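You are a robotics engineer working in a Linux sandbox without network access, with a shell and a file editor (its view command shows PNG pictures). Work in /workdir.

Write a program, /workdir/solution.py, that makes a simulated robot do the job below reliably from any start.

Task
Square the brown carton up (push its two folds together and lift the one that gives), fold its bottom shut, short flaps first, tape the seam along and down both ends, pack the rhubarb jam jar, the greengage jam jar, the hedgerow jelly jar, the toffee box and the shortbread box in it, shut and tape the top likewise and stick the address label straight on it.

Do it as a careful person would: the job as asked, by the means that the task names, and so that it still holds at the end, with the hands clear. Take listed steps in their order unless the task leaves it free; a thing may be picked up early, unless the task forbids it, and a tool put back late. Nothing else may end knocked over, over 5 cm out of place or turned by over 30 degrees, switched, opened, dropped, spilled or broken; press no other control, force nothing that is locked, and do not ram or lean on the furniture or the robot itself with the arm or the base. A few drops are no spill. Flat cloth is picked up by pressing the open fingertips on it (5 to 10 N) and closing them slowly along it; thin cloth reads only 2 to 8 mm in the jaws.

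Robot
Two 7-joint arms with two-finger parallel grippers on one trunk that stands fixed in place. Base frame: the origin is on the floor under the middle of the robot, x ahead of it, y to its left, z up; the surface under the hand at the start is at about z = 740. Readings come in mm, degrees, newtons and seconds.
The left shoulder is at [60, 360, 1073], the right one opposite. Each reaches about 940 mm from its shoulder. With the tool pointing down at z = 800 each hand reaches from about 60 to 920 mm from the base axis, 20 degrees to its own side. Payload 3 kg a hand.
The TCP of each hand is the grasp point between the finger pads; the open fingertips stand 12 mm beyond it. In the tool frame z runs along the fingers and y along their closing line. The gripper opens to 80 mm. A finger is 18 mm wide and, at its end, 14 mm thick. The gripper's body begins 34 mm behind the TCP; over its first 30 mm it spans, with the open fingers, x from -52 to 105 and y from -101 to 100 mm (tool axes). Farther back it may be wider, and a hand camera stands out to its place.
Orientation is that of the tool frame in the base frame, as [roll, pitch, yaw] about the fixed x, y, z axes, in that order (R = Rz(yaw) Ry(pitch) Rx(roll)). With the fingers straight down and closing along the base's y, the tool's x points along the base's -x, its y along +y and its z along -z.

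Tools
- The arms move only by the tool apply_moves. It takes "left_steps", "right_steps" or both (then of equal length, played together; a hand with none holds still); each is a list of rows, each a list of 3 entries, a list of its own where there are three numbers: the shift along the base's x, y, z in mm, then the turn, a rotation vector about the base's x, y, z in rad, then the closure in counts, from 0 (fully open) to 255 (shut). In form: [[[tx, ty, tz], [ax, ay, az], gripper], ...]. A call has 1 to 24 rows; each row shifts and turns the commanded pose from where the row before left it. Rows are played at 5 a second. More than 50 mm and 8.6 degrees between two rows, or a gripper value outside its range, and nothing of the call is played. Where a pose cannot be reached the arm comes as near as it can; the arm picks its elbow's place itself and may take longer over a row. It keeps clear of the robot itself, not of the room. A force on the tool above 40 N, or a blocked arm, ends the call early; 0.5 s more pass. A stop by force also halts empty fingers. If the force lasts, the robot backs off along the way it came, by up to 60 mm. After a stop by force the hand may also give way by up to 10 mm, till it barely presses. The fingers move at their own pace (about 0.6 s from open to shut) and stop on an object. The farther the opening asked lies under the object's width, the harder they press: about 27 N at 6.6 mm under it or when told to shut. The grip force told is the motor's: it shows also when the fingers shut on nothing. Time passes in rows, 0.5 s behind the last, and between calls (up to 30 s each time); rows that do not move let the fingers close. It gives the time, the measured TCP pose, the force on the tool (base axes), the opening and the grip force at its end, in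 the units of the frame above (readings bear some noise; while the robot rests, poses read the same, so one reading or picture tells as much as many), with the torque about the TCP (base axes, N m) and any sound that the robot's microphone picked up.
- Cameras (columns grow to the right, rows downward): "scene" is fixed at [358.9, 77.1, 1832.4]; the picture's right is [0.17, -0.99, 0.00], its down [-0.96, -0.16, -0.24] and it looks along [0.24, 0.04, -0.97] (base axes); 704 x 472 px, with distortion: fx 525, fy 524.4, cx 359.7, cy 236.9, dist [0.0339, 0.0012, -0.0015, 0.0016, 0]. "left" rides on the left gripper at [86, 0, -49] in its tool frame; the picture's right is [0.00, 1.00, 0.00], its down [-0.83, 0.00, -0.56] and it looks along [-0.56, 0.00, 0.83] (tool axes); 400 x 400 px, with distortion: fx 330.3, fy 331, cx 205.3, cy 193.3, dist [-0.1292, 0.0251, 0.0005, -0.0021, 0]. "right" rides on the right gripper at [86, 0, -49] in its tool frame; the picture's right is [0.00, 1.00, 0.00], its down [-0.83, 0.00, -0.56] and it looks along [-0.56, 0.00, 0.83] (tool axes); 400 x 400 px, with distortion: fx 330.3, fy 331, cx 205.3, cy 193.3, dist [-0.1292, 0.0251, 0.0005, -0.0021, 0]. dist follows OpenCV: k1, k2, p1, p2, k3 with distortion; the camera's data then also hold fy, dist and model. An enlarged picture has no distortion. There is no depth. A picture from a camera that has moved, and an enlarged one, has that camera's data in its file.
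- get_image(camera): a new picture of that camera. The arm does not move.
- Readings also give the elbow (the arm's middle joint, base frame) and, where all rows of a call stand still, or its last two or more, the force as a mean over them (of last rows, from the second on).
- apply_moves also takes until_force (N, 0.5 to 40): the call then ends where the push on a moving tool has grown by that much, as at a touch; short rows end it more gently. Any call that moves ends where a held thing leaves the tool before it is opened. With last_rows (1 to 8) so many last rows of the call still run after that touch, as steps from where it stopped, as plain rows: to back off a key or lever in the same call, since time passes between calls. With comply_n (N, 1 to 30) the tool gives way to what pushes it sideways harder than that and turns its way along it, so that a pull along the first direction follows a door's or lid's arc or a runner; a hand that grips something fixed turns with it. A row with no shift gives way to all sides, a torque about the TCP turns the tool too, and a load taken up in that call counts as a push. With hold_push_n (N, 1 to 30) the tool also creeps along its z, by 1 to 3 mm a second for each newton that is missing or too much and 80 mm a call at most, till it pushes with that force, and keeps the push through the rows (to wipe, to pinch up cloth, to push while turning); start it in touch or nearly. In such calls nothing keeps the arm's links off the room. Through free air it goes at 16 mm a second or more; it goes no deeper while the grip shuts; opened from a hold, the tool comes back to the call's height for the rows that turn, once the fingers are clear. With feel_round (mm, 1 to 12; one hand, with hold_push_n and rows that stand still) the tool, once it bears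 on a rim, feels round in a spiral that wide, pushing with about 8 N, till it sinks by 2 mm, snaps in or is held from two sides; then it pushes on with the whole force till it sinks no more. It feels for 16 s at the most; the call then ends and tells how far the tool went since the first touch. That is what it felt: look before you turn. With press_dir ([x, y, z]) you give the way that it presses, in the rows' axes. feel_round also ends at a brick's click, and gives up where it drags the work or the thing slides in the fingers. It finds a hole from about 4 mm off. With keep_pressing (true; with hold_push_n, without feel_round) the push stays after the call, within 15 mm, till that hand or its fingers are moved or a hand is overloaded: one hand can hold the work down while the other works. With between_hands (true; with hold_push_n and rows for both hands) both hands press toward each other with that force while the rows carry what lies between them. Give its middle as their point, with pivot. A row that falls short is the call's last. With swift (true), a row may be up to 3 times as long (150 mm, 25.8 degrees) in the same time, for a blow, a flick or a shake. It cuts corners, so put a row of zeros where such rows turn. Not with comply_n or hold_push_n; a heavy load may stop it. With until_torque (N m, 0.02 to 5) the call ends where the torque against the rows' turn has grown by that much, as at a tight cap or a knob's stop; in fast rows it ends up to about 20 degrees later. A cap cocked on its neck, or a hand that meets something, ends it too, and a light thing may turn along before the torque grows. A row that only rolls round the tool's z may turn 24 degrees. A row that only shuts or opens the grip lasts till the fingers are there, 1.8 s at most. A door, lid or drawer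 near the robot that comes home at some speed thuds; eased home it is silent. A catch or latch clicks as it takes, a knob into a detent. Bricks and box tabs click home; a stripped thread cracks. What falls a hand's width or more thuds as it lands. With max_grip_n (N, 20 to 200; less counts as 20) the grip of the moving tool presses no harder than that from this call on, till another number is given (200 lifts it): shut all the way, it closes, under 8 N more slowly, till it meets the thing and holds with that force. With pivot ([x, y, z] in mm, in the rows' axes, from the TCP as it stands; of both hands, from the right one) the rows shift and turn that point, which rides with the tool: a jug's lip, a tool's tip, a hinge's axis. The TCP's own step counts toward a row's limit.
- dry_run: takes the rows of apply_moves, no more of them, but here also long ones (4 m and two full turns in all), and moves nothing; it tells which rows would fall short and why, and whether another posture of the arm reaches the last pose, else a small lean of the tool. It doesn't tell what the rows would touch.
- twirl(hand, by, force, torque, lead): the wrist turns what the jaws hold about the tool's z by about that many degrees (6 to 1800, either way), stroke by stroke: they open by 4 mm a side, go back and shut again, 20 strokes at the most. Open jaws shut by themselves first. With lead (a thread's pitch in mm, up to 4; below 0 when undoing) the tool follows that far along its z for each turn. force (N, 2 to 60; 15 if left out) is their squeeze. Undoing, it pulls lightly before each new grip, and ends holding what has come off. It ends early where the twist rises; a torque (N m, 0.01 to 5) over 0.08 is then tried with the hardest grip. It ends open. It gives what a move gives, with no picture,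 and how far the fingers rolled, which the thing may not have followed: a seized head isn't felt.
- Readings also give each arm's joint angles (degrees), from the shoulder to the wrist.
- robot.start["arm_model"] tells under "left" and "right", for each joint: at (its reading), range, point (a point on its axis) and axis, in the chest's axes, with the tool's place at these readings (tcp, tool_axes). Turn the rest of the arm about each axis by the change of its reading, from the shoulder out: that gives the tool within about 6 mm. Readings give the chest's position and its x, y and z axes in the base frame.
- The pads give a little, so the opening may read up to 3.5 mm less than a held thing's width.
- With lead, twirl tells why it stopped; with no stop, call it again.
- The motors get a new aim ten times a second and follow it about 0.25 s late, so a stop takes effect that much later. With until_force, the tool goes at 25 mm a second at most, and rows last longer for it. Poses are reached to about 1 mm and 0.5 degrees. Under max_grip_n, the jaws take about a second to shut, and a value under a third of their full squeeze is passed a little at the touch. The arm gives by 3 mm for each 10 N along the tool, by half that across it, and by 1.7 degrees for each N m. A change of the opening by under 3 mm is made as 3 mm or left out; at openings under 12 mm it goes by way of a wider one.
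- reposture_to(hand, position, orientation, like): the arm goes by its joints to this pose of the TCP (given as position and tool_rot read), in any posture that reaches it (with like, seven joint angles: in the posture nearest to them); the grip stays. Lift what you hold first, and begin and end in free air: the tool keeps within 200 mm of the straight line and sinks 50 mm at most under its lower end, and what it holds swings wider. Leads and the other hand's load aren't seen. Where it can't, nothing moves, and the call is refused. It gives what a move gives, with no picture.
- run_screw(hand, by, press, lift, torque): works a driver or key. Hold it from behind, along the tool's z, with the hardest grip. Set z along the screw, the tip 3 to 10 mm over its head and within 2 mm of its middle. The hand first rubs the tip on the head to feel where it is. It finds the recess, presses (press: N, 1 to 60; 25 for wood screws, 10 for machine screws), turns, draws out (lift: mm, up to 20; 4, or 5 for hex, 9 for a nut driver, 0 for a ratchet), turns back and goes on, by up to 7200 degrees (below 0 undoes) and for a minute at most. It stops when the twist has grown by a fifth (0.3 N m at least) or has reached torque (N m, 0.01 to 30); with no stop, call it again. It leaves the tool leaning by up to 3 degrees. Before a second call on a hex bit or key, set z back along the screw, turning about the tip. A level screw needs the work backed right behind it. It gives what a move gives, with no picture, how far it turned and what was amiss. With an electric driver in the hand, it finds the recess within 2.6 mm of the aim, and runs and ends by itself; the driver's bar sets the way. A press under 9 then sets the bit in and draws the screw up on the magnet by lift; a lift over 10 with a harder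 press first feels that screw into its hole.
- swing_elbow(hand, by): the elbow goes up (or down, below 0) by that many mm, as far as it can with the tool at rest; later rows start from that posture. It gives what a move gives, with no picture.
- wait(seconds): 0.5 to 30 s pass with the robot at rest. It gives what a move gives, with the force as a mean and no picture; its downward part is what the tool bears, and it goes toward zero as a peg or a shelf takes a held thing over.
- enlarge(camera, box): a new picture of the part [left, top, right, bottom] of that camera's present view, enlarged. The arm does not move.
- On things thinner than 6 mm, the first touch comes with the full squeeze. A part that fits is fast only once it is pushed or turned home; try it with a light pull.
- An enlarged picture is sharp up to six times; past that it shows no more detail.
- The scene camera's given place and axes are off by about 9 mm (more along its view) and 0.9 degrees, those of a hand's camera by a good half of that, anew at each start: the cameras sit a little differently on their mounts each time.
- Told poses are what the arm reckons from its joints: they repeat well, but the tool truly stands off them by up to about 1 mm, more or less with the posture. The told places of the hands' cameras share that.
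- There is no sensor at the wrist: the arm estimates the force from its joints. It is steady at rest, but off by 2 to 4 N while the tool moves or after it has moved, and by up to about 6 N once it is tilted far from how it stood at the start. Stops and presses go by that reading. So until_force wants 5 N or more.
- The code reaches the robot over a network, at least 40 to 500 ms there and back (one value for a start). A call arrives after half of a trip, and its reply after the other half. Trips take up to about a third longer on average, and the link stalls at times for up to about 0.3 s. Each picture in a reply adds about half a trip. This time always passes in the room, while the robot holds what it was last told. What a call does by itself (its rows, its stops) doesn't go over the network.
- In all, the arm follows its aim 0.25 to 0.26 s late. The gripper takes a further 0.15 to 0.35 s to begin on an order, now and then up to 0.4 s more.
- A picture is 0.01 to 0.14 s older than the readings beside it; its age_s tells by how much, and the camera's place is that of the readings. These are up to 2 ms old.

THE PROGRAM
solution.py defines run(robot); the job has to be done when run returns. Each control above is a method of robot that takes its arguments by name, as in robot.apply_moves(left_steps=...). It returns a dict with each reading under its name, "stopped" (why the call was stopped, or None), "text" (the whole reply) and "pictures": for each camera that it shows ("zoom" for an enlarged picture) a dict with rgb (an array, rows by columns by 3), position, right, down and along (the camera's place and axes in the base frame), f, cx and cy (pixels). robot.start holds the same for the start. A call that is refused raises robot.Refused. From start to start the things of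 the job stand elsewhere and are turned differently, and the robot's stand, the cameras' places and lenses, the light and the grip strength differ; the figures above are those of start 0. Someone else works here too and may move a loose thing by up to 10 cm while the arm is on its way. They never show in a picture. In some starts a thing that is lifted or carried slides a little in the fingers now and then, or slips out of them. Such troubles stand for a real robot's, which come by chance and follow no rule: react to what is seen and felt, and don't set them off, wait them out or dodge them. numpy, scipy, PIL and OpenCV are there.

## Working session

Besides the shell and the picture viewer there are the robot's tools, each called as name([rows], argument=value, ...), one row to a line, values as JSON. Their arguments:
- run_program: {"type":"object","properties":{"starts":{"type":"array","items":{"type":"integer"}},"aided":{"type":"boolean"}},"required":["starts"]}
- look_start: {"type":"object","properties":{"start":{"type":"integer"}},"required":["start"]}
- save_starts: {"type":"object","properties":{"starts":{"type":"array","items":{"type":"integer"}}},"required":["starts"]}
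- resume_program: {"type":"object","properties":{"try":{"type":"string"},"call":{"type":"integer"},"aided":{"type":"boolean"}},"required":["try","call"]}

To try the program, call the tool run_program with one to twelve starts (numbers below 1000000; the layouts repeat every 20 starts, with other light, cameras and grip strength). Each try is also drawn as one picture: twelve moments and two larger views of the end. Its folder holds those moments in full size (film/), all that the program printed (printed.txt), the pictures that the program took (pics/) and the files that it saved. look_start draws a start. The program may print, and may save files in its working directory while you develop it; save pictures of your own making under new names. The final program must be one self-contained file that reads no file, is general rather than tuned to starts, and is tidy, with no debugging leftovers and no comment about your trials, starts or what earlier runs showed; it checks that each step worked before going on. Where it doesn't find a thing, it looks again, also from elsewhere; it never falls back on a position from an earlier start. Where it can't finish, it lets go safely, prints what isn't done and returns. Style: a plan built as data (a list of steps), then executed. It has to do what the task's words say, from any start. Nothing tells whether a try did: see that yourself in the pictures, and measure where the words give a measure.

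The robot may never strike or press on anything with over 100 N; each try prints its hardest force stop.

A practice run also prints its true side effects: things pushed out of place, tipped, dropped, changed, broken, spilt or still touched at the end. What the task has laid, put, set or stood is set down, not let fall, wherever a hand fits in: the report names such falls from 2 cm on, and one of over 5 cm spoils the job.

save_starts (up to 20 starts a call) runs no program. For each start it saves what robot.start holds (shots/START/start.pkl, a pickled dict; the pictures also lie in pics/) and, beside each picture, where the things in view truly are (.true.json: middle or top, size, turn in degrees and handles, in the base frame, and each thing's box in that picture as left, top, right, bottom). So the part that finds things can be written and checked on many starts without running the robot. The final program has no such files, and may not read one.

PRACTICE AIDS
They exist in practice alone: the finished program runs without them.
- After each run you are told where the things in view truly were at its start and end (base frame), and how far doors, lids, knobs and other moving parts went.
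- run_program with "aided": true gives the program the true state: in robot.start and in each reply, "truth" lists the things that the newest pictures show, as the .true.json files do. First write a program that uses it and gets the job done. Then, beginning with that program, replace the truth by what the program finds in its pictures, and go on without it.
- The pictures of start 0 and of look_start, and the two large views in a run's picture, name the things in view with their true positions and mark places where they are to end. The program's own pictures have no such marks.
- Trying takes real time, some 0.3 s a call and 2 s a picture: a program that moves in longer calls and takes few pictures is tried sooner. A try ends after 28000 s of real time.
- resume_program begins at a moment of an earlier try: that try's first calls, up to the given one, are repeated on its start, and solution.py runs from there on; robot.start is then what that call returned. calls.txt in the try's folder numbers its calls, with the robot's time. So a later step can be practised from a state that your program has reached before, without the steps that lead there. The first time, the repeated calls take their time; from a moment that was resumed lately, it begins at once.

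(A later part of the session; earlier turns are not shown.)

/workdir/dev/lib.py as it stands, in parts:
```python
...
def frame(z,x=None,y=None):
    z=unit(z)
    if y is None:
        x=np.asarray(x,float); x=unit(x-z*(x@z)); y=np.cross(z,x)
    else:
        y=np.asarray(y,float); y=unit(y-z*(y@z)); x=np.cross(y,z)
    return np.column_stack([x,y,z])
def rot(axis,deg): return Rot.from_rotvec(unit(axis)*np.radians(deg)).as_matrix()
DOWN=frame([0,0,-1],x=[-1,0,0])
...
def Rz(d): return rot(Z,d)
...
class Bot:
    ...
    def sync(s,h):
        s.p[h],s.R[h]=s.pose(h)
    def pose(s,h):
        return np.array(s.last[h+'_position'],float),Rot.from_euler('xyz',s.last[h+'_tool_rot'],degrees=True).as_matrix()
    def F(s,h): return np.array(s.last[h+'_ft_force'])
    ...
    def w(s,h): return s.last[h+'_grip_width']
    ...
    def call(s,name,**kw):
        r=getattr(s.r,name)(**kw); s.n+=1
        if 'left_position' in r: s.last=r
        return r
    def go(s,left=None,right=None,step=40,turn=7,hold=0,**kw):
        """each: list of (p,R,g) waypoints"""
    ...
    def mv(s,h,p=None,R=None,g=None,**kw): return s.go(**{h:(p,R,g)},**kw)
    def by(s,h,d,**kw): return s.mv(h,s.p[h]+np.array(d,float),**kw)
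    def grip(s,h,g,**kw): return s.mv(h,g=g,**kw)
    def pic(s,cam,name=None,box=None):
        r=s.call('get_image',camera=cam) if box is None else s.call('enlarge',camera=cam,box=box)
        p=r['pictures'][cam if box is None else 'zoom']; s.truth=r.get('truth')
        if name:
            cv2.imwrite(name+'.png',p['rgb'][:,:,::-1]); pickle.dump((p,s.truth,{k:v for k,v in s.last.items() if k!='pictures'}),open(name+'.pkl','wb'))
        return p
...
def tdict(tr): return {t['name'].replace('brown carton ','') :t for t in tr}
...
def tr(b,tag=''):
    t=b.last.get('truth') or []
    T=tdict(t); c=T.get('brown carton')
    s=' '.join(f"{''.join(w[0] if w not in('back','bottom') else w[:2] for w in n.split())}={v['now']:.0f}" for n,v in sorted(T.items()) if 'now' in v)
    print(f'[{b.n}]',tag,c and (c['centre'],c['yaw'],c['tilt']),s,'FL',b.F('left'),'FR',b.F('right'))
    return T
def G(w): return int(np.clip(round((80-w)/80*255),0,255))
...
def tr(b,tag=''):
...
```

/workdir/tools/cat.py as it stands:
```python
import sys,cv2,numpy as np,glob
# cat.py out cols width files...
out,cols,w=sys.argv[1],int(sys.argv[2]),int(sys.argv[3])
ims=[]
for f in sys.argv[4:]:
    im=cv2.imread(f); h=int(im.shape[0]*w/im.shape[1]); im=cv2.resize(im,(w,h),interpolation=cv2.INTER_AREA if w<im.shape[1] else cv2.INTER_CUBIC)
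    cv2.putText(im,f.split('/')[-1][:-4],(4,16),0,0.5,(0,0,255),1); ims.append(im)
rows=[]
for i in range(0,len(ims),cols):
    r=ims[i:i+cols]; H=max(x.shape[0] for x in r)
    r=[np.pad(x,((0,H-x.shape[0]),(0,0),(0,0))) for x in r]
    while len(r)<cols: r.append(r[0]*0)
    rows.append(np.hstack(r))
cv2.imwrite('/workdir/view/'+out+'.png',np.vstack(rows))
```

```bash
cd /workdir
cat > solution.py <<'E'
import sys; sys.path.insert(0,'/workdir/dev')
from lib import *
def run(robot):
    b=Bot(robot); b.grip('right',0); T=tr(b)
    c=np.array(T['brown carton']['centre']); c[2]=740; Q=Rz(T['brown carton']['yaw']+90)
    W=lambda x,y,z: c+Q@np.array([x,y,z],float)
    g=G(55)
    def L(y,z,a):
        a=np.radians(a); R=Q@frame([0,-np.sin(a),-np.cos(a)],x=[0,1,0]); return W(0,y,z)-R@[-9,0,12],R,g
    def Rr(y,z):
        R=Q@frame([0,0,-1],x=[0,-1,0]); return W(0,y,z)-R@[-9,0,12],R,g
    b.go(left=L(125,160,0),right=Rr(-285,160))
    b.go(left=[L(121,30,0),L(121,1,0),L(100,1,0)],right=[Rr(-282,30),Rr(-282,1),Rr(-261,1)],step=10); tr(b)
    dl,dr=15,14
    Ls,Rs=[],[]
    for th in (4,6,9,12,16,20,25,30,38,45,52,60,68,75,82,88):
        t=np.radians(th); k=np.interp(th,[2,6,14,30],[1,1,.5,.2]); al=np.interp(th,[25,80],[0,35]); z=1+18*np.sin(np.radians(al))
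        Ls.append(L(115-dl*k+3.5*np.sin(t),z,al)); Rs.append(Rr(-115-160*np.cos(t)+dr*k-3.5*np.sin(t),160*np.sin(t)-4.6))
    b.go(left=Ls,right=Rs,step=10); tr(b)
    b.go(left=(b.p['left']+Q@[0,15,0],),right=(b.p['right']+Q@[0,-60,0],),step=10); tr(b)
    b.go(left=[(b.p['left']+Q@[0,20,60],),([450,400,1000],DOWN)],right=[(b.p['right']+Q@[0,0,60],)]); T=tr(b)
    th=T['left wall']['now']; c=np.array(T['brown carton']['centre']); c[2]=740; Q=Rz(T['brown carton']['yaw']+90)
    top=lambda th: W(0,-160*np.cos(np.radians(th)),7+160*np.sin(np.radians(th))+12)
    b.mv('right',top(th)+[0,0,20],Q@DOWN,0); b.mv('right',top(th)+[0,0,1]); tr(b)
    for a in (80,90,100,106):
        b.mv('right',top(a)-[0,0,2],step=8); tr(b,a)
    b.mv('right',top(98)-[0,0,2],step=8); tr(b)
    b.by('right',[0,0,30],step=8); tr(b)
    b.call('wait',seconds=10); tr(b)
    b.pic('scene','s2')
E
```

```text
(no output)
```

resume_program(try="009_start3", call=31, aided=true)

```text
start 3: the program ran to its end; ended at 100 s after 17 calls; force stops 0; side effects: none; picture: runs/013_start3/film.png
truly, at the start (base frame, mm): brown carton middle [604.0, 57.0, 742.0], turned -76.0 degrees; rhubarb jam jar middle [482.0, 299.0, 771.0], turned -50.0 degrees; brown carton inside top [560.0, 46.0, 823.0], turned -76.0 degrees; greengage jam jar middle [597.0, 236.0, 771.0], turned 162.0 degrees; hedgerow jelly jar middle [454.0, 211.0, 771.0], turned 11.0 degrees; toffee box middle [644.0, 324.0, 770.0], turned 15.0 degrees; shortbread box middle [739.0, 379.0, 767.0], turned -131.0 degrees; address label middle [685.0, -470.0, 815.0], turned -90.0 degrees; brown carton back bottom flap middle [554.0, -120.0, 751.0], turned to 0.0 degrees (shut 90.0, open 0.0); brown carton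 back wall middle [642.0, -98.0, 751.0], turned to 178.0 degrees (shut 90.0, open 0.0); brown carton left top flap middle [680.0, 112.0, 748.0], turned to 0.0 degrees (shut 90.0, open 0.0); brown carton left wall middle [595.0, 91.0, 748.0], turned to 2.0 degrees (shut 90.0, open 0.0); red tape gun middle [615.0, -311.0, 769.0], turned -1.0 degrees; brown carton front bottom flap middle [515.0, 35.0, 742.0], turned to 0.0 degrees (shut 90.0, open 0.0); brown carton left bottom flap middle [510.0, 70.0, 748.0], turned to 0.0 degrees (shut 90.0, open 0.0); brown carton front top flap middle [692.0, 79.0, 742.0], turned to 0.0 degrees (shut 90.0, open 0.0)
truly, at the end (base frame, mm): brown carton middle [595.0, 103.0, 742.0], turned -86.0 degrees; rhubarb jam jar middle [440.0, 419.0, 771.0], turned -50.0 degrees; brown carton inside top [551.0, 100.0, 823.0], turned -86.0 degrees; greengage jam jar middle [650.0, 420.0, 771.0], turned 162.0 degrees; hedgerow jelly jar middle [510.0, 420.0, 771.0], turned 11.0 degrees; toffee box middle [725.0, 410.0, 770.0], turned 0.0 degrees; shortbread box middle [816.0, 400.0, 767.0], turned 180.0 degrees; address label middle [685.0, -470.0, 815.0], turned -90.0 degrees; brown carton left wall middle [592.0, 148.0, 784.0], turned to 28.5 degrees (shut 90.0, open 0.0); brown carton left top flap middle [680.0, 154.0, 784.0], turned to 0.0 degrees (shut 90.0, open 0.0); brown carton left bottom flap middle [505.0, 142.0, 784.0], turned to -0.0 degrees (shut 90.0, open 0.0); brown carton back wall middle [605.0, -37.0, 822.0], turned to 151.5 degrees (shut 90.0, open 0.0); brown carton back top flap middle [696.0, -31.0, 822.0], turned to 0.0 degrees (shut 90.0, open 0.0); brown carton front top flap middle [687.0, 109.0, 742.0],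 turned to 0.1 degrees (shut 90.0, open 0.0); brown carton front bottom flap middle [504.0, 97.0, 742.0], turned to 0.5 degrees (shut 90.0, open 0.0); brown carton back bottom flap middle [514.0, -43.0, 822.0], turned to 0.0 degrees (shut 90.0, open 0.0)
truly, parts that move: brown carton back bottom flap turns from 90 (shut) to 0 (open) degrees: 0 at the start, 0 to 0 on the way, 0 at the end; brown carton back wall turns from 90 (shut) to 0 (open) degrees: 178 at the start, 87.4 to 178 on the way, 151.5 at the end; brown carton left top flap turns from 90 (shut) to 0 (open) degrees: 0 at the start, 0 to 0 on the way, 0 at the end; brown carton left wall turns from 90 (shut) to 0 (open) degrees: 2 at the start, 2 to 92.6 on the way, 28.5 at the end; brown carton front bottom flap turns from 90 (shut) to 0 (open) degrees: 0 at the start, 0 to 0.5 on the way, 0.5 at the end; brown carton left bottom flap turns from 90 (shut) to 0 (open) degrees: 0 at the start, 0 to 0 on the way, -0 at the end; brown carton front top flap turns from 90 (shut) to 0 (open) degrees: 0 at the start, 0 to 0.1 on the way, 0.1 at the end; brown carton back top flap turns from 90 (shut) to 0 (open) degrees: 0 at the start, 0 to 0 on the way, 0 at the end
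[1]  (598,88,742 y-86 t0) Bb0 Bt0 Bw178 Fb0 Ft0 Lb0 Lt0 Lw2 | 1,-1,0 | -1,0,1
[3]  (598,87,742 y-86 t0) Bb0 Bt0 Bw178 Fb0 Ft0 Lb0 Lt0 Lw2 | -2,28,4 | 1,-30,1
[5]  (597,83,747 y-86 t3) Bb0 Bt0 Bw87 Fb0 Ft0 Lb0 Lt0 Lw93 | 1,1,-1 | 1,-4,1
[6]  (595,103,742 y-86 t0) Bb0 Bt0 Bw149 Fb0 Ft0 Lb-0 Lt0 Lw31 | 1,-4,1 | -0,-0,-0
[7]  (595,103,742 y-86 t0) Bb0 Bt0 Bw152 Fb0 Ft0 Lb-0 Lt0 Lw28 | 2,-2,-1 | -0,-1,2
[9]  (595,103,742 y-86 t0) Bb0 Bt0 Bw152 Fb0 Ft0 Lb-0 Lt0 Lw28 | 2,-1,-0 | -1,1,1
[10] 80 (595,103,742 y-86 t0) Bb0 Bt0 Bw152 Fb0 Ft0 Lb-0 Lt0 Lw28 | 2,-1,0 | 0,-1,0
[11] 90 (595,103,742 y-86 t0) Bb0 Bt0 Bw152 Fb0 Ft0 Lb-0 Lt0 Lw28 | 2,-1,0 | -2,-0,0
[12] 100 (595,103,742 y-86 t0) Bb0 Bt0 Bw152 Fb0 Ft0 Lb-0 Lt0 Lw28 | 2,-1,0 | -1,0,-1
[13] 106 (595,103,742 y-86 t0) Bb0 Bt0 Bw152 Fb0 Ft0 Lb-0 Lt0 Lw28 | 2,-1,0 | 0,0,1
[14]  (595,103,742 y-86 t0) Bb0 Bt0 Bw152 Fb0 Ft0 Lb-0 Lt0 Lw28 | 2,-1,0 | -1,1,0
[15]  (595,103,742 y-86 t0) Bb0 Bt0 Bw152 Fb0 Ft0 Lb-0 Lt0 Lw28 | 2,-1,1 | -0,0,1
[16]  (595,103,742 y-86 t0) Bb0 Bt0 Bw152 Fb0 Ft0 Lb-0 Lt0 Lw28 | 2,-1,1 | -0,0,1
```

```bash
cd /workdir; sed -n '30,37p' runs/013*/calls.txt; cat > solution.py <<'E'
import sys; sys.path.insert(0,'/workdir/dev')
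from lib import *
def run(robot):
    b=Bot(robot); b.grip('right',G(55)); b.g['left']=G(55); T=tr(b)
    c=np.array([598,88,740.]); Q=Rz(4)
    W=lambda x,y,z: c+Q@np.array([x,y,z],float)
    g=G(55)
    def Rr(th):
        t=np.radians(th);y,z=-115-160*np.cos(t)+2.8-3.5*np.sin(t),160*np.sin(t)-4.6
        R=Q@frame([0,0,-1],x=[0,-1,0]); return W(0,y,z)-R@[-9,0,12],R,g
    for i in range(3):
        b.call('wait',seconds=10); tr(b)
    for th in (80,70,60,50,40,30,20):
        b.go(right=Rr(th),step=8,hold=2); tr(b,th)
    b.call('wait',seconds=20); tr(b)
    b.go(right=[Rr(t) for t in range(25,90,7)],step=8,hold=2); tr(b)
    b.go(right=[Rr(t) for t in range(85,15,-7)],step=12,hold=2); tr(b)
E
```

```text
30 52.4 s apply_moves
31 53.6 s apply_moves
32 54.3 s apply_moves
33 57.7 s apply_moves
34 62.3 s apply_moves
35 67.7 s apply_moves
36 69.6 s apply_moves
37 71.4 s apply_moves
```

resume_program(try="013_start3", call=36, aided=true)

```text
start 3: the program ran to its end; ended at 147 s after 15 calls; force stops 0; side effects: none; picture: runs/014_start3/film.png
truly, at the start (base frame, mm): brown carton middle [604.0, 57.0, 742.0], turned -76.0 degrees; rhubarb jam jar middle [482.0, 299.0, 771.0], turned -50.0 degrees; brown carton inside top [560.0, 46.0, 823.0], turned -76.0 degrees; greengage jam jar middle [597.0, 236.0, 771.0], turned 162.0 degrees; hedgerow jelly jar middle [454.0, 211.0, 771.0], turned 11.0 degrees; toffee box middle [644.0, 324.0, 770.0], turned 15.0 degrees; shortbread box middle [739.0, 379.0, 767.0], turned -131.0 degrees; address label middle [685.0, -470.0, 815.0], turned -90.0 degrees; brown carton back bottom flap middle [554.0, -120.0, 751.0], turned to 0.0 degrees (shut 90.0, open 0.0); brown carton back wall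 middle [642.0, -98.0, 751.0], turned to 178.0 degrees (shut 90.0, open 0.0); brown carton left top flap middle [680.0, 112.0, 748.0], turned to 0.0 degrees (shut 90.0, open 0.0); brown carton left wall middle [595.0, 91.0, 748.0], turned to 2.0 degrees (shut 90.0, open 0.0); red tape gun middle [615.0, -311.0, 769.0], turned -1.0 degrees; brown carton front bottom flap middle [515.0, 35.0, 742.0], turned to 0.0 degrees (shut 90.0, open 0.0); brown carton left bottom flap middle [510.0, 70.0, 748.0], turned to 0.0 degrees (shut 90.0, open 0.0); brown carton front top flap middle [692.0, 79.0, 742.0], turned to 0.0 degrees (shut 90.0, open 0.0)
truly, at the end (base frame, mm): brown carton middle [596.0, 90.0, 742.0], turned -86.0 degrees; rhubarb jam jar middle [440.0, 419.0, 771.0], turned -50.0 degrees; greengage jam jar middle [650.0, 420.0, 771.0], turned 162.0 degrees; hedgerow jelly jar middle [510.0, 420.0, 771.0], turned 11.0 degrees; toffee box middle [725.0, 410.0, 770.0], turned 0.0 degrees; shortbread box middle [816.0, 400.0, 767.0], turned 180.0 degrees; brown carton left wall middle [592.0, 145.0, 797.0], turned to 40.7 degrees (shut 90.0, open 0.0); brown carton right wall middle [609.0, -87.0, 794.0], turned to 40.7 degrees (shut 90.0, open 0.0); brown carton left top flap middle [680.0, 151.0, 797.0], turned to 0.0 degrees (shut 90.0, open 0.0); brown carton left bottom flap middle [505.0, 139.0, 797.0], turned to 0.0 degrees (shut 90.0, open 0.0); brown carton right top flap middle [696.0, -81.0, 794.0], turned to -0.0 degrees (shut 90.0, open 0.0); brown carton right bottom flap middle [521.0, -93.0, 794.0], turned to -0.0 degrees (shut 90.0, open 0.0); red tape gun middle [615.0, -311.0, 769.0], turned -1.0 degrees; brown carton front top flap middle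 [687.0, 96.0, 742.0], turned to 0.1 degrees (shut 90.0, open 0.0); brown carton back wall middle [605.0, -31.0, 850.0], turned to 139.3 degrees (shut 90.0, open 0.0); brown carton front bottom flap middle [505.0, 83.0, 742.0], turned to 0.1 degrees (shut 90.0, open 0.0)
truly, parts that move: brown carton back bottom flap turns from 90 (shut) to 0 (open) degrees: 0 at the start, 0 to 0 on the way, 0 at the end; brown carton back wall turns from 90 (shut) to 0 (open) degrees: 178 at the start, 87.2 to 178 on the way, 139.3 at the end; brown carton left top flap turns from 90 (shut) to 0 (open) degrees: 0 at the start, 0 to 0 on the way, 0 at the end; brown carton left wall turns from 90 (shut) to 0 (open) degrees: 2 at the start, 2 to 92.8 on the way, 40.7 at the end; brown carton front bottom flap turns from 90 (shut) to 0 (open) degrees: 0 at the start, 0 to 0.1 on the way, 0.1 at the end; brown carton left bottom flap turns from 90 (shut) to 0 (open) degrees: 0 at the start, 0 to 0 on the way, 0 at the end; brown carton front top flap turns from 90 (shut) to 0 (open) degrees: 0 at the start, 0 to 0.1 on the way, 0.1 at the end; brown carton back top flap turns from 90 (shut) to 0 (open) degrees: 0 at the start, 0 to 0 on the way, 0 at the end
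[1]  (597,83,747 y-86 t3) Bb0 Bt0 Bw87 Fb0 Ft0 Lb0 Lt0 Lw93 | 1,1,-1 | 0,-4,1
[2]  (598,83,747 y-86 t3) Bb0 Bt0 Bw87 Fb0 Ft0 Lb0 Lt0 Lw93 | 1,1,-1 | 0,-3,1
[3]  (598,83,747 y-86 t3) Bb0 Bt0 Bw87 Fb0 Ft0 Lb0 Lt0 Lw93 | 1,1,-1 | 0,-3,1
[4]  (598,83,747 y-86 t3) Bb0 Bt0 Bw87 Fb0 Ft0 Lb0 Lt0 Lw93 | 1,0,-1 | 0,-3,1
[5] 80 (597,86,742 y-86 t0) Bb0 Bt0 Bw98 Fb0 Ft0 Lb0 Lt0 Lw82 | 2,-1,0 | -2,-0,-1
[6] 70 (597,87,742 y-86 t0) Bb0 Bt0 Bw109 Fb0 Ft0 Lb0 Lt0 Lw71 | 2,-1,0 | 0,1,1
[7] 60 (597,88,742 y-86 t0) Bb0 Bt0 Bw119 Fb0 Ft0 Lb0 Lt0 Lw61 | 2,-1,0 | -1,0,0
[8] 50 (597,89,742 y-86 t0) Bb0 Bt0 Bw129 Fb0 Ft0 Lb0 Lt0 Lw51 | 2,-1,0 | -1,-0,-0
[9] 40 (597,90,742 y-86 t0) Bb0 Bt0 Bw139 Fb0 Ft0 Lb0 Lt0 Lw41 | 2,-1,0 | -1,0,1
[10] 30 (597,90,742 y-86 t0) Bb0 Bt0 Bw139 Fb0 Ft0 Lb0 Lt0 Lw41 | 2,-1,0 | -1,0,1
[11] 20 (597,90,742 y-86 t0) Bb0 Bt0 Bw141 Fb0 Ft0 Lb0 Lt0 Lw39 | 2,-1,0 | 0,0,1
[12]  (597,90,742 y-86 t0) Bb0 Bt0 Bw141 Fb0 Ft0 Lb0 Lt0 Lw39 | 2,-1,0 | 0,0,1
[14]  (597,80,752 y-86 t5) Bb0 Bt0 Bw93 Fb0 Ft0 Lb0 Lt0 Lw87 | 1,0,0 | -3,-2,0
[15]  (596,90,742 y-86 t0) Bb0 Bt0 Bw139 Fb0 Ft0 Lb0 Lt0 Lw41 | 2,-2,1 | -0,1,0
```

```bash
cd /workdir
cat > solution.py <<'E'
import sys; sys.path.insert(0,'/workdir/dev')
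from lib import *
def run(robot):
    b=Bot(robot); 
    b.mv('right',[600,10,766]); b.grip('right',0,hold=4,hold_push_n=12); b.sync('right')
    b.mv('right',[590,50,b.p['right'][2]],Rz(-5)@DOWN,step=10,turn=3,hold_push_n=12); b.sync('right')
    b.by('right',[0,0,60]); T=tr(b)
    c=np.array(T['brown carton']['centre']); c[2]=740; Q=Rz(T['brown carton']['yaw']+90)
    W=lambda x,y,z: c+Q@np.array([x,y,z],float)
    g=G(55)
    def L(y,z,a):
        a=np.radians(a); R=Q@frame([0,-np.sin(a),-np.cos(a)],x=[0,1,0]); return W(0,y,z)-R@[-9,0,12],R,g
    def Rr(y,z,a=11):
        R=Q@rot(X,a)@DOWN; return W(0,y,z)-R@[0,-40,12],R,0
    b.go(left=L(125,160,0),right=Rr(-285,100))
    b.go(left=[L(121,30,0),L(121,1,0),L(100,1,0)],right=[Rr(-282,30),Rr(-282,3.7),Rr(-260,3.7)],step=10); tr(b)
    dl,dr=15,15
    Ls,Rs=[],[]
    for th in (4,6,9,12,16,20,25,30,38,45,52,60,68,75,82,86):
        t=np.radians(th); k=np.interp(th,[2,6,14,30],[1,1,.5,.2]); al=np.interp(th,[25,80],[0,35]); z=1+18*np.sin(np.radians(al))
        Ls.append(L(115-dl*k+3.5*np.sin(t),z,al)); Rs.append(Rr(-115-160*np.cos(t)+dr*k-3.5*np.sin(t),160*np.sin(t)-1.9))
    b.go(left=Ls[:6],right=Rs[:6],step=10); tr(b)
    b.go(left=Ls[6:],right=Rs[6:],step=10); tr(b)
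    top=lambda th,dz=0: Rr(-115-3.5-160*np.cos(np.radians(th)),7+160*np.sin(np.radians(th))+dz,0)
    b.go(right=Rr(-115-160*np.cos(np.radians(88))-3.5,150),step=4); tr(b)
    b.go(left=[(b.p['left']+Q@[0,20,10],),(b.p['left']+Q@[0,60,130],),([450,450,1000],DOWN)]); T=tr(b)
    b.go(right=top(90,-2),step=4,turn=2); tr(b)
    for a in (100,110,120,130):
        b.go(right=top(a,-2),step=8); tr(b,a)
    for a in (120,110,100,90,80):
        b.go(right=top(a,0),step=8); tr(b,a)
    b.by('right',[0,0,30],step=8); tr(b)
    b.call('wait',seconds=5); tr(b)
    b.pic('scene','s2')
E
```

```text
(no output)
```

resume_program(try="009_start3", call=31, aided=true)

```text
start 3: the program ran to its end; ended at 101 s after 23 calls; force stops 0; side effects: none; picture: runs/015_start3/film.png
truly, at the start (base frame, mm): brown carton middle [604.0, 57.0, 742.0], turned -76.0 degrees; rhubarb jam jar middle [482.0, 299.0, 771.0], turned -50.0 degrees; brown carton inside top [560.0, 46.0, 823.0], turned -76.0 degrees; greengage jam jar middle [597.0, 236.0, 771.0], turned 162.0 degrees; hedgerow jelly jar middle [454.0, 211.0, 771.0], turned 11.0 degrees; toffee box middle [644.0, 324.0, 770.0], turned 15.0 degrees; shortbread box middle [739.0, 379.0, 767.0], turned -131.0 degrees; address label middle [685.0, -470.0, 815.0], turned -90.0 degrees; brown carton back bottom flap middle [554.0, -120.0, 751.0], turned to 0.0 degrees (shut 90.0, open 0.0); brown carton back wall middle [642.0, -98.0, 751.0], turned to 178.0 degrees (shut 90.0, open 0.0); brown carton left top flap middle [680.0, 112.0, 748.0], turned to 0.0 degrees (shut 90.0, open 0.0); brown carton left wall middle [595.0, 91.0, 748.0], turned to 2.0 degrees (shut 90.0, open 0.0); red tape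 gun middle [615.0, -311.0, 769.0], turned -1.0 degrees; brown carton front bottom flap middle [515.0, 35.0, 742.0], turned to 0.0 degrees (shut 90.0, open 0.0); brown carton left bottom flap middle [510.0, 70.0, 748.0], turned to 0.0 degrees (shut 90.0, open 0.0); brown carton front top flap middle [692.0, 79.0, 742.0], turned to 0.0 degrees (shut 90.0, open 0.0)
truly, at the end (base frame, mm): brown carton middle [595.0, 118.0, 742.0], turned -91.0 degrees; rhubarb jam jar middle [440.0, 419.0, 771.0], turned -50.0 degrees; brown carton inside top [550.0, 119.0, 823.0], turned -91.0 degrees; greengage jam jar middle [650.0, 420.0, 771.0], turned 162.0 degrees; hedgerow jelly jar middle [510.0, 420.0, 771.0], turned 11.0 degrees; toffee box middle [725.0, 410.0, 770.0], turned 0.0 degrees; shortbread box middle [816.0, 400.0, 767.0], turned 180.0 degrees; address label middle [685.0, -470.0, 815.0], turned -90.0 degrees; brown carton back wall middle [594.0, 68.0, 897.0], turned to 108.3 degrees (shut 90.0, open 0.0); brown carton back bottom flap middle [503.0, 70.0, 897.0], turned to 0.0 degrees (shut 90.0, open 0.0); brown carton back top flap middle [685.0, 67.0, 897.0], turned to 0.0 degrees (shut 90.0, open 0.0); brown carton right wall middle [593.0, -24.0, 819.0], turned to 71.7 degrees (shut 90.0, open 0.0); brown carton right bottom flap middle [505.0, -22.0, 819.0], turned to -0.0 degrees (shut 90.0, open 0.0); brown carton left wall middle [596.0, 210.0, 820.0], turned to 71.7 degrees (shut 90.0, open 0.0); brown carton front bottom flap middle [504.0, 120.0, 742.0], turned to 0.1 degrees (shut 90.0, open 0.0); brown carton front top flap middle [686.0, 117.0, 742.0], turned to 0.2 degrees (shut 90.0, open 0.0)
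truly, parts that move: brown carton back bottom flap turns from 90 (shut) to 0 (open) degrees: 0 at the start, 0 to 0 on the way, 0 at the end; brown carton back wall turns from 90 (shut) to 0 (open) degrees: 178 at the start, 47 to 178 on the way, 108.3 at the end; brown carton left top flap turns from 90 (shut) to 0 (open) degrees: 0 at the start, 0 to 0 on the way, 0 at the end; brown carton left wall turns from 90 (shut) to 0 (open) degrees: 2 at the start, 2 to 133 on the way, 71.7 at the end; brown carton front bottom flap turns from 90 (shut) to 0 (open) degrees: 0 at the start, 0 to 0.1 on the way, 0.1 at the end; brown carton left bottom flap turns from 90 (shut) to 0 (open) degrees: 0 at the start, 0 to 0 on the way, 0 at the end; brown carton front top flap turns from 90 (shut) to 0 (open) degrees: 0 at the start, 0 to 0.2 on the way, 0.2 at the end; brown carton back top flap turns from 90 (shut) to 0 (open) degrees: 0 at the start, 0 to 0 on the way, 0 at the end
[4]  (597,125,742 y-91 t0) Bb0 Bt0 Bw178 Fb0 Ft0 Lb0 Lt0 Lw2 | 2,-1,-0 | -0,0,-0
[6]  (597,124,742 y-91 t0) Bb0 Bt0 Bw178 Fb0 Ft0 Lb0 Lt0 Lw3 | 2,28,2 | -6,-32,12
[7]  (597,126,742 y-91 t0) Bb0 Bt0 Bw161 Fb0 Ft0 Lb0 Lt0 Lw19 | 2,11,0 | -1,-14,1
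[8]  (597,127,746 y-91 t2) Bb0 Bt0 Bw92 Fb0 Ft0 Lb0 Lt0 Lw88 | 2,1,-1 | -2,-3,6
[9]  (597,127,746 y-91 t2) Bb0 Bt0 Bw91 Fb0 Ft0 Lb0 Lt0 Lw89 | 3,3,-2 | -3,-5,17
[10]  (597,130,742 y-91 t0) Bb0 Bt0 Bw93 Fb0 Ft0 Lb0 Lt0 Lw87 | 1,-1,-0 | -2,-2,12
[11]  (597,130,742 y-91 t0) Bb0 Bt0 Bw91 Fb0 Ft0 Lb0 Lt0 Lw89 | 1,-1,-1 | -1,0,13
[12] 100 (597,130,742 y-91 t0) Bb0 Bt0 Bw80 Fb0 Ft0 Lb0 Lt0 Lw100 | 1,-1,-0 | 0,1,10
[13] 110 (597,130,742 y-91 t0) Bb0 Bt0 Bw70 Fb0 Ft0 Lb0 Lt0 Lw110 | 1,-1,-0 | 2,3,11
[14] 120 (595,122,742 y-91 t0) Bb0 Bt0 Bw57 Fb0 Ft0 Lb0 Lt0 Lw123 | 1,-1,-0 | -0,2,5
[15] 130 (595,122,742 y-91 t0) Bb0 Bt0 Bw47 Fb0 Ft0 Lb0 Lt0 Lw133 | 1,-1,-0 | -1,2,3
[16] 120 (595,118,742 y-91 t0) Bb0 Bt0 Bw57 Fb0 Ft0 Lb0 Lt0 Lw123 | 1,-1,-0 | -0,0,2
[17] 110 (595,118,742 y-91 t0) Bb0 Bt0 Bw67 Fb0 Ft0 Lb0 Lt0 Lw113 | 2,-1,-0 | -1,2,7
[18] 100 (595,118,742 y-91 t0) Bb0 Bt0 Bw77 Fb0 Ft0 Lb0 Lt0 Lw103 | 2,-1,-0 | -1,2,5
[19] 90 (595,118,742 y-91 t0) Bb0 Bt0 Bw87 Fb0 Ft0 Lb0 Lt0 Lw93 | 2,-1,-0 | -3,0,8
[20] 80 (595,118,742 y-91 t0) Bb0 Bt0 Bw97 Fb0 Ft0 Lb0 Lt0 Lw83 | 2,-1,-0 | -4,-0,12
[21]  (595,118,742 y-91 t0) Bb0 Bt0 Bw108 Fb0 Ft0 Lb0 Lt0 Lw72 | 2,-1,-0 | -0,-0,0
[22]  (595,118,742 y-91 t0) Bb0 Bt0 Bw108 Fb0 Ft0 Lb0 Lt0 Lw72 | 2,-1,-0 | -0,-0,0
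```

```bash
cd /workdir; cat > solution.py <<'E'
import sys; sys.path.insert(0,'/workdir/dev')
from lib import *
def run(robot):
    b=Bot(robot); b.grip('right',0); T=tr(b)
    c=np.array([597,130,740.]); Q=Rz(-1)
    W=lambda x,y,z: c+Q@np.array([x,y,z],float)
    def Rr(y,z,a=11):
        R=Q@rot(X,a)@DOWN; return W(0,y,z)-R@[0,-40,12],R,0
    top=lambda th,dz=0: Rr(-115-3.5-160*np.cos(np.radians(th)),7+160*np.sin(np.radians(th))+dz,0)
    def cycle(a0,a1,a2,hold):
        b.go(right=[top(a,-2) for a in np.linspace(a0,a1,8)],step=10); tr(b,a1)
        if hold: b.call('wait',seconds=hold); tr(b)
        b.go(right=[top(a,-1) for a in np.linspace(a1,a2,8)],step=10); tr(b,a2)
        b.by('right',[0,0,12],step=4); T=tr(b,'free')
        b.call('wait',seconds=10); T=tr(b,'free10')
        return T['back wall']['now']
    th=180-cycle(90,130,80,30)
    b.go(right=top(th-3,3)); b.go(right=top(th-3,-2),step=3)
    th=180-cycle(th-3,145,87,0)
    b.go(right=top(th-3,3)); b.go(right=top(th-3,-2),step=3)
    th=180-cycle(th-3,155,87,0)
E
```

```text
(no output)
```

resume_program(try="015_start3", call=42, aided=true)

```text
start 3: the program ran to its end; ended at 175 s after 18 calls; force stops 3, the hardest at 54 N; side effects: parcel back is still touched; picture: runs/016_start3/film.png
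truly, at the start (base frame, mm): brown carton middle [604.0, 57.0, 742.0], turned -76.0 degrees; rhubarb jam jar middle [482.0, 299.0, 771.0], turned -50.0 degrees; brown carton inside top [560.0, 46.0, 823.0], turned -76.0 degrees; greengage jam jar middle [597.0, 236.0, 771.0], turned 162.0 degrees; hedgerow jelly jar middle [454.0, 211.0, 771.0], turned 11.0 degrees; toffee box middle [644.0, 324.0, 770.0], turned 15.0 degrees; shortbread box middle [739.0, 379.0, 767.0], turned -131.0 degrees; address label middle [685.0, -470.0, 815.0], turned -90.0 degrees; brown carton back bottom flap middle [554.0, -120.0, 751.0], turned to 0.0 degrees (shut 90.0, open 0.0); brown carton back wall middle [642.0, -98.0, 751.0], turned to 178.0 degrees (shut 90.0, open 0.0); brown carton left top flap middle [680.0, 112.0, 748.0], turned to 0.0 degrees (shut 90.0, open 0.0); brown carton left wall middle [595.0, 91.0, 748.0], turned to 2.0 degrees (shut 90.0, open 0.0); red tape gun middle [615.0, -311.0, 769.0], turned -1.0 degrees; brown carton front bottom flap middle [515.0, 35.0, 742.0], turned to 0.0 degrees (shut 90.0, open 0.0); brown carton left bottom flap middle [510.0, 70.0, 748.0], turned to 0.0 degrees (shut 90.0, open 0.0); brown carton front top flap middle [692.0, 79.0, 742.0], turned to 0.0 degrees (shut 90.0, open 0.0)
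truly, at the end (base frame, mm): brown carton middle [603.0, 144.0, 742.0], turned -91.0 degrees; rhubarb jam jar middle [440.0, 419.0, 771.0], turned -50.0 degrees; brown carton inside top [558.0, 145.0, 823.0], turned -91.0 degrees; greengage jam jar middle [650.0, 420.0, 771.0], turned 162.0 degrees; hedgerow jelly jar middle [510.0, 420.0, 771.0], turned 11.0 degrees; toffee box middle [725.0, 410.0, 770.0], turned 0.0 degrees; shortbread box middle [816.0, 400.0, 767.0], turned 180.0 degrees; address label middle [685.0, -470.0, 815.0], turned -90.0 degrees; brown carton back wall middle [605.0, 245.0, 870.0], turned to 51.0 degrees (shut 90.0, open 0.0); brown carton back top flap middle [696.0, 243.0, 870.0], turned to 0.0 degrees (shut 90.0, open 0.0); brown carton back bottom flap middle [513.0, 247.0, 870.0], turned to 0.0 degrees (shut 90.0, open 0.0); brown carton right wall middle [602.0, 78.0, 807.0], turned to 129.0 degrees (shut 90.0, open 0.0); brown carton left wall middle [606.0, 311.0, 805.0], turned to 129.0 degrees (shut 90.0, open 0.0); brown carton right top flap middle [689.0, 77.0, 807.0], turned to 0.0 degrees (shut 90.0, open 0.0); brown carton right bottom flap middle [514.0, 80.0, 807.0], turned to 0.0 degrees (shut 90.0, open 0.0); brown carton left top flap middle [693.0, 309.0, 805.0], turned to -0.0 degrees (shut 90.0, open 0.0)
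truly, parts that move: brown carton back bottom flap turns from 90 (shut) to 0 (open) degrees: 0 at the start, 0 to 0 on the way, 0 at the end; brown carton back wall turns from 90 (shut) to 0 (open) degrees: 178 at the start, 45 to 178 on the way, 51 at the end; brown carton left top flap turns from 90 (shut) to 0 (open) degrees: 0 at the start, 0 to 0 on the way, -0 at the end; brown carton left wall turns from 90 (shut) to 0 (open) degrees: 2 at the start, 2 to 135 on the way, 129 at the end; brown carton front bottom flap turns from 90 (shut) to 0 (open) degrees: 0 at the start, 0 to 0.1 on the way, 0.1 at the end; brown carton left bottom flap turns from 90 (shut) to 0 (open) degrees: 0 at the start, 0 to 0 on the way, -0 at the end; brown carton front top flap turns from 90 (shut) to 0 (open) degrees: 0 at the start, 0 to 0.2 on the way, 0.2 at the end; brown carton back top flap turns from 90 (shut) to 0 (open) degrees: 0 at the start, 0 to 0 on the way, 0 at the end
[1]  (597,130,742 y-91 t0) Bb0 Bt0 Bw90 Fb0 Ft0 Lb0 Lt0 Lw90 | 1,-1,-1 | -1,0,13
[2] 130 (597,121,742 y-91 t0) Bb0 Bt0 Bw45 Fb0 Ft0 Lb0 Lt0 Lw135 | 1,-1,-0 | -0,1,1
[3]  (597,121,742 y-91 t0) Bb0 Bt0 Bw45 Fb0 Ft0 Lb-0 Lt-0 Lw135 | 1,-1,-0 | -1,1,1
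[4] 80 (597,113,742 y-91 t0) Bb0 Bt0 Bw94 Fb0 Ft0 Lb-0 Lt-0 Lw86 | 1,-1,-0 | -5,0,15
[5] free (597,113,742 y-91 t0) Bb0 Bt0 Bw95 Fb0 Ft0 Lb-0 Lt-0 Lw85 | 1,-1,-0 | -0,-0,-1
[6] free10 (597,113,742 y-91 t0) Bb0 Bt0 Bw95 Fb0 Ft0 Lb-0 Lt-0 Lw85 | 1,-1,-0 | -0,0,-1
STOP stopped in row 22 (right hand): the force on the tool passed its limit at 4
[9] 145 (601,139,742 y-91 t0) Bb0 Bt0 Bw45 Fb0 Ft0 Lb-0 Lt-0 Lw135 | 0,-2,0 | -2,-2,5
[10] 87 (597,118,742 y-91 t0) Bb0 Bt0 Bw92 Fb0 Ft0 Lb-0 Lt-0 Lw88 | 0,-2,0 | -2,0,4
[11] free (597,118,742 y-91 t0) Bb0 Bt0 Bw92 Fb0 Ft0 Lb-0 Lt-0 Lw88 | 1,-2,0 | -0,1,1
[12] free10 (597,118,742 y-91 t0) Bb0 Bt0 Bw92 Fb0 Ft0 Lb-0 Lt-0 Lw88 | 1,-2,0 | -0,1,1
STOP stopped in row 21 (right hand): the force on the tool passed its limit at 5
[15] 155 (602,139,742 y-91 t0) Bb0 Bt0 Bw45 Fb0 Ft0 Lb-0 Lt-0 Lw135 | 0,-1,-0 | -1,-0,4
STOP stopped in row 4 (right hand): the force on the tool passed its limit at 54
[16] 87 (603,144,742 y-91 t0) Bb0 Bt0 Bw45 Fb0 Ft0 Lb-0 Lt-0 Lw135 | 1,-1,0 | -1,-2,7
[17] free (603,144,742 y-91 t0) Bb0 Bt0 Bw51 Fb0 Ft0 Lb-0 Lt-0 Lw129 | 1,-1,0 | -1,0,1
[18] free10 (603,144,742 y-91 t0) Bb0 Bt0 Bw51 Fb0 Ft0 Lb-0 Lt-0 Lw129 | 1,-1,0 | -1,-0,1
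```

```bash
cd /workdir
cat >> dev/lib.py <<'E'
GRASP=np.array([-37,-16,0.]); ROLLER=np.array([145,-50,0.]); BLADE=np.array([134,-24,0.])
RG=DOWN.copy()   # tool axes in gun frame
def gun_pose(roller,Rg): return np.asarray(roller,float)+Rg@(GRASP-ROLLER),Rg@RG
def gtr(b,tag=''):
    T=tdict(b.last.get('truth') or []); g=T.get('red tape gun'); f=lambda v:','.join(f'{x:.0f}' for x in v)
    p,R=b.pose('right'); s=''
    if g: s=f"gun in tool {f((np.array(g['centre'])-p)@R@RG.T)} yaw{g['yaw']:.0f} t{g['tilt']}"
    c=T.get('brown carton')
    print(f'[{b.n}]',tag,s,c and f(c['centre']),'| L',f(b.F('left')),'| R',f(b.F('right')),'M',np.round(b.last['right_moment'],2).tolist(),'w',b.w('right'),[n for n in T if 'tape' in n and 'gun' not in n],b.last.get('sound') or '')
E
cat > solution.py <<'E'
import sys; sys.path.insert(0,'/workdir/dev')
from lib import *
def run(robot):
    b=Bot(robot); b.grip('right',0); T=tr(b)
    c=np.array([615,-311,769.]); Rg=Rz(-1)
    p=c+Rg@GRASP
    b.go(right=[(b.p['right']+[0,0,40],),([p[0],p[1],960],Rg@RG,0)])
    b.go(left=[([597,110,990],Rz(-90)@DOWN,0),([597,100,921],)],right=[([p[0],p[1],830],),(p,)])
    b.grip('right',255); gtr(b,'grip'); print(b.last['right_grasp_force'])
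    b.go(left=[([597,100,914],),([597,114,913],)],step=4); tr(b)
    b.by('right',[0,0,70],step=15); gtr(b,'lift')
    b.pic('scene','s0')
    ro=c+Rg@ROLLER+[0,0,70]
    b.go(right=[gun_pose(ro+[-80,130,0],Rz(45)),gun_pose([570,-45,823],Rz(90))],step=25,turn=5,hold=3); gtr(b,'at')
    for y in (-24,-20,-17,-14,-12):
        b.go(right=gun_pose([570,y,823],Rz(90)),step=5,hold=2); gtr(b,y)
    for x in (585,600,620,640):
        b.go(right=gun_pose([x,y,823],Rz(90)),step=5,hold=2); gtr(b,x)
    print(b.last['text'][-300:])
    b.go(right=gun_pose([640,-60,823],Rz(90)),step=5,hold=2); gtr(b,'away')
    b.pic('scene','s1'); 
    b.go(left=[([597,114,1000],),([450,450,1050],)]); tr(b)
    b.pic('scene','s2',[300,80,560,260]); 
E
```

```text
(no output)
```

resume_program(try="016_start3", call=48, aided=true)

```text
start 3: the program ran to its end; ended at 168 s after 21 calls; force stops 0; side effects: parcel gun is still touched; picture: runs/017_start3/film.png
truly, at the start (base frame, mm): brown carton middle [604.0, 57.0, 742.0], turned -76.0 degrees; rhubarb jam jar middle [482.0, 299.0, 771.0], turned -50.0 degrees; brown carton inside top [560.0, 46.0, 823.0], turned -76.0 degrees; greengage jam jar middle [597.0, 236.0, 771.0], turned 162.0 degrees; hedgerow jelly jar middle [454.0, 211.0, 771.0], turned 11.0 degrees; toffee box middle [644.0, 324.0, 770.0], turned 15.0 degrees; shortbread box middle [739.0, 379.0, 767.0], turned -131.0 degrees; address label middle [685.0, -470.0, 815.0], turned -90.0 degrees; brown carton back bottom flap middle [554.0, -120.0, 751.0], turned to 0.0 degrees (shut 90.0, open 0.0); brown carton back wall middle [642.0, -98.0, 751.0], turned to 178.0 degrees (shut 90.0, open 0.0); brown carton left top flap middle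 [680.0, 112.0, 748.0], turned to 0.0 degrees (shut 90.0, open 0.0); brown carton left wall middle [595.0, 91.0, 748.0], turned to 2.0 degrees (shut 90.0, open 0.0); red tape gun middle [615.0, -311.0, 769.0], turned -1.0 degrees; brown carton front bottom flap middle [515.0, 35.0, 742.0], turned to 0.0 degrees (shut 90.0, open 0.0); brown carton left bottom flap middle [510.0, 70.0, 748.0], turned to 0.0 degrees (shut 90.0, open 0.0); brown carton front top flap middle [692.0, 79.0, 742.0], turned to 0.0 degrees (shut 90.0, open 0.0)
truly, at the end (base frame, mm): rhubarb jam jar middle [440.0, 419.0, 771.0], turned -50.0 degrees; greengage jam jar middle [650.0, 420.0, 771.0], turned 162.0 degrees; hedgerow jelly jar middle [510.0, 420.0, 771.0], turned 11.0 degrees; toffee box middle [725.0, 410.0, 770.0], turned 0.0 degrees; shortbread box middle [816.0, 400.0, 767.0], turned 180.0 degrees; red tape gun middle [591.0, -206.0, 823.0], turned 90.0 degrees; brown carton left bottom flap middle [512.0, 233.0, 824.0], turned to -0.0 degrees (shut 90.0, open 0.0); brown carton left wall middle [600.0, 231.0, 824.0], turned to 90.4 degrees (shut 90.0, open 0.0); brown carton front top flap middle [689.0, 112.0, 742.0], turned to 0.2 degrees (shut 90.0, open 0.0); brown carton front bottom flap middle [506.0, 115.0, 742.0], turned to 0.1 degrees (shut 90.0, open 0.0); brown carton left top flap middle [687.0, 229.0, 824.0], turned to -0.0 degrees (shut 90.0, open 0.0)
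truly, parts that move: brown carton back bottom flap turns from 90 (shut) to 0 (open) degrees: 0 at the start, 0 to 0 on the way, 0 at the end; brown carton back wall turns from 90 (shut) to 0 (open) degrees: 178 at the start, 45.3 to 178 on the way, 89.6 at the end; brown carton left top flap turns from 90 (shut) to 0 (open) degrees: 0 at the start, 0 to 0 on the way, -0 at the end; brown carton left wall turns from 90 (shut) to 0 (open) degrees: 2 at the start, 2 to 134.7 on the way, 90.4 at the end; brown carton front bottom flap turns from 90 (shut) to 0 (open) degrees: 0 at the start, 0 to 0.1 on the way, 0.1 at the end; brown carton left bottom flap turns from 90 (shut) to 0 (open) degrees: 0 at the start, 0 to 0 on the way, -0 at the end; brown carton front top flap turns from 90 (shut) to 0 (open) degrees: 0 at the start, 0 to 0.2 on the way, 0.2 at the end; brown carton right wall turns from 90 (shut) to 0 (open) degrees: 89.4 at the start, 85.3 to 134.7 on the way, 90.4 at the end
[1]  (597,113,742 y-91 t0) Bb0 Bt0 Bw95 Fb0 Ft0 Lb-0 Lw85 Rb0 Rw85 | 1,-1,-0 | -0,-0,-1
[4] grip gun in tool 37,17,-0 yaw-1 t0 597,113,742 | L 0,-0,1 | R 0,0,1 M [-0.01, 0.09, 0.07] w 21.8 [] 
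43.7
[5]  (597,113,742 y-91 t0) Bb0 Bt0 Bw90 Lb-0 Lt-0 Lw90 Rb0 Rw90 | -3,-2,18 | -4,1,0
[6] lift gun in tool 37,17,-0 yaw-1 t0 597,113,742 | L -2,-2,17 | R -0,-1,-3 M [-0.05, 0.21, 0.05] w 21.8 [] 
[8] at gun in tool 36,16,-0 yaw90 t0 597,113,742 | L -2,-2,18 | R -1,-0,-3 M [-0.34, -0.3, -0.02] w 21.8 [] 
[9] -24 gun in tool 36,16,-1 yaw90 t0 597,113,742 | L -2,-2,18 | R -2,0,-3 M [-0.37, -0.43, 0.02] w 21.8 [] 
[10] -20 gun in tool 36,16,-1 yaw90 t0 597,113,742 | L -2,-2,18 | R -2,1,-3 M [-0.38, -0.49, 0.05] w 21.8 [] 
[11] -17 gun in tool 36,17,-0 yaw90 t0 597,113,742 | L -2,-2,18 | R -0,1,-4 M [-0.27, -0.27, 0.06] w 21.8 [] 
[12] -14 gun in tool 36,16,-1 yaw90 t0 597,113,742 | L -2,-2,18 | R -2,0,-2 M [-0.32, -0.29, 0.02] w 21.8 [] 
[13] -12 gun in tool 36,16,-1 yaw90 t0 597,113,742 | L -2,-2,18 | R -1,-1,-2 M [-0.15, -0.24, 0.06] w 21.8 [] 
[14] 585 gun in tool 36,16,-0 yaw90 t0 597,113,742 | L -2,-2,18 | R -0,2,-4 M [-0.54, -0.12, 0.0] w 21.8 [] 
[15] 600 gun in tool 36,16,-0 yaw90 t0 597,113,742 | L -2,-2,17 | R -2,-0,-4 M [-0.28, -0.31, -0.02] w 21.8 [] 
[16] 620 gun in tool 35,17,-0 yaw90 t0 597,113,742 | L -2,-2,18 | R -2,0,-4 M [-0.4, -0.19, 0.03] w 21.8 [] 
[17] 640 gun in tool 36,16,-0 yaw90 t0 597,113,742 | L -2,-2,18 | R -1,1,-5 M [-0.49, -0.13, 0.05] w 21.8 [] 
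t_grasp_force: 44.2
right_joint angles: [3.0, 27.6, 13.2, 122.2, -11.4, 31.2, -65.1]
right_elbow: [276.1, -330.1, 1316.1]
right joints allow a turn about the tool's z of: [230.0, -170.0]
chest position: [-0.3, 0.0, 1073.2]
chest axes: [[1.0, 0.0, 0.0003], [0.0, 1.0, 0.0001], [-0.0003, -0.0001, 1.0]]
[18] away gun in tool 35,17,-1 yaw90 t0 597,113,742 | L -2,-2,18 | R -1,1,-3 M [-0.46, -0.12, 0.05] w 21.8 [] 
[20]  (597,113,742 y-91 t0) Bb0 Bt0 Bw90 Ft0 Lb-0 Lw90 Rb0 Rw90 | 3,-2,-1 | -1,0,-4
```

```bash
cd /workdir/runs/$(ls /workdir/runs | tail -1); python3 ../../tools/cat.py a 2 600 s0.png s2.png
```

```text
(no output)
```

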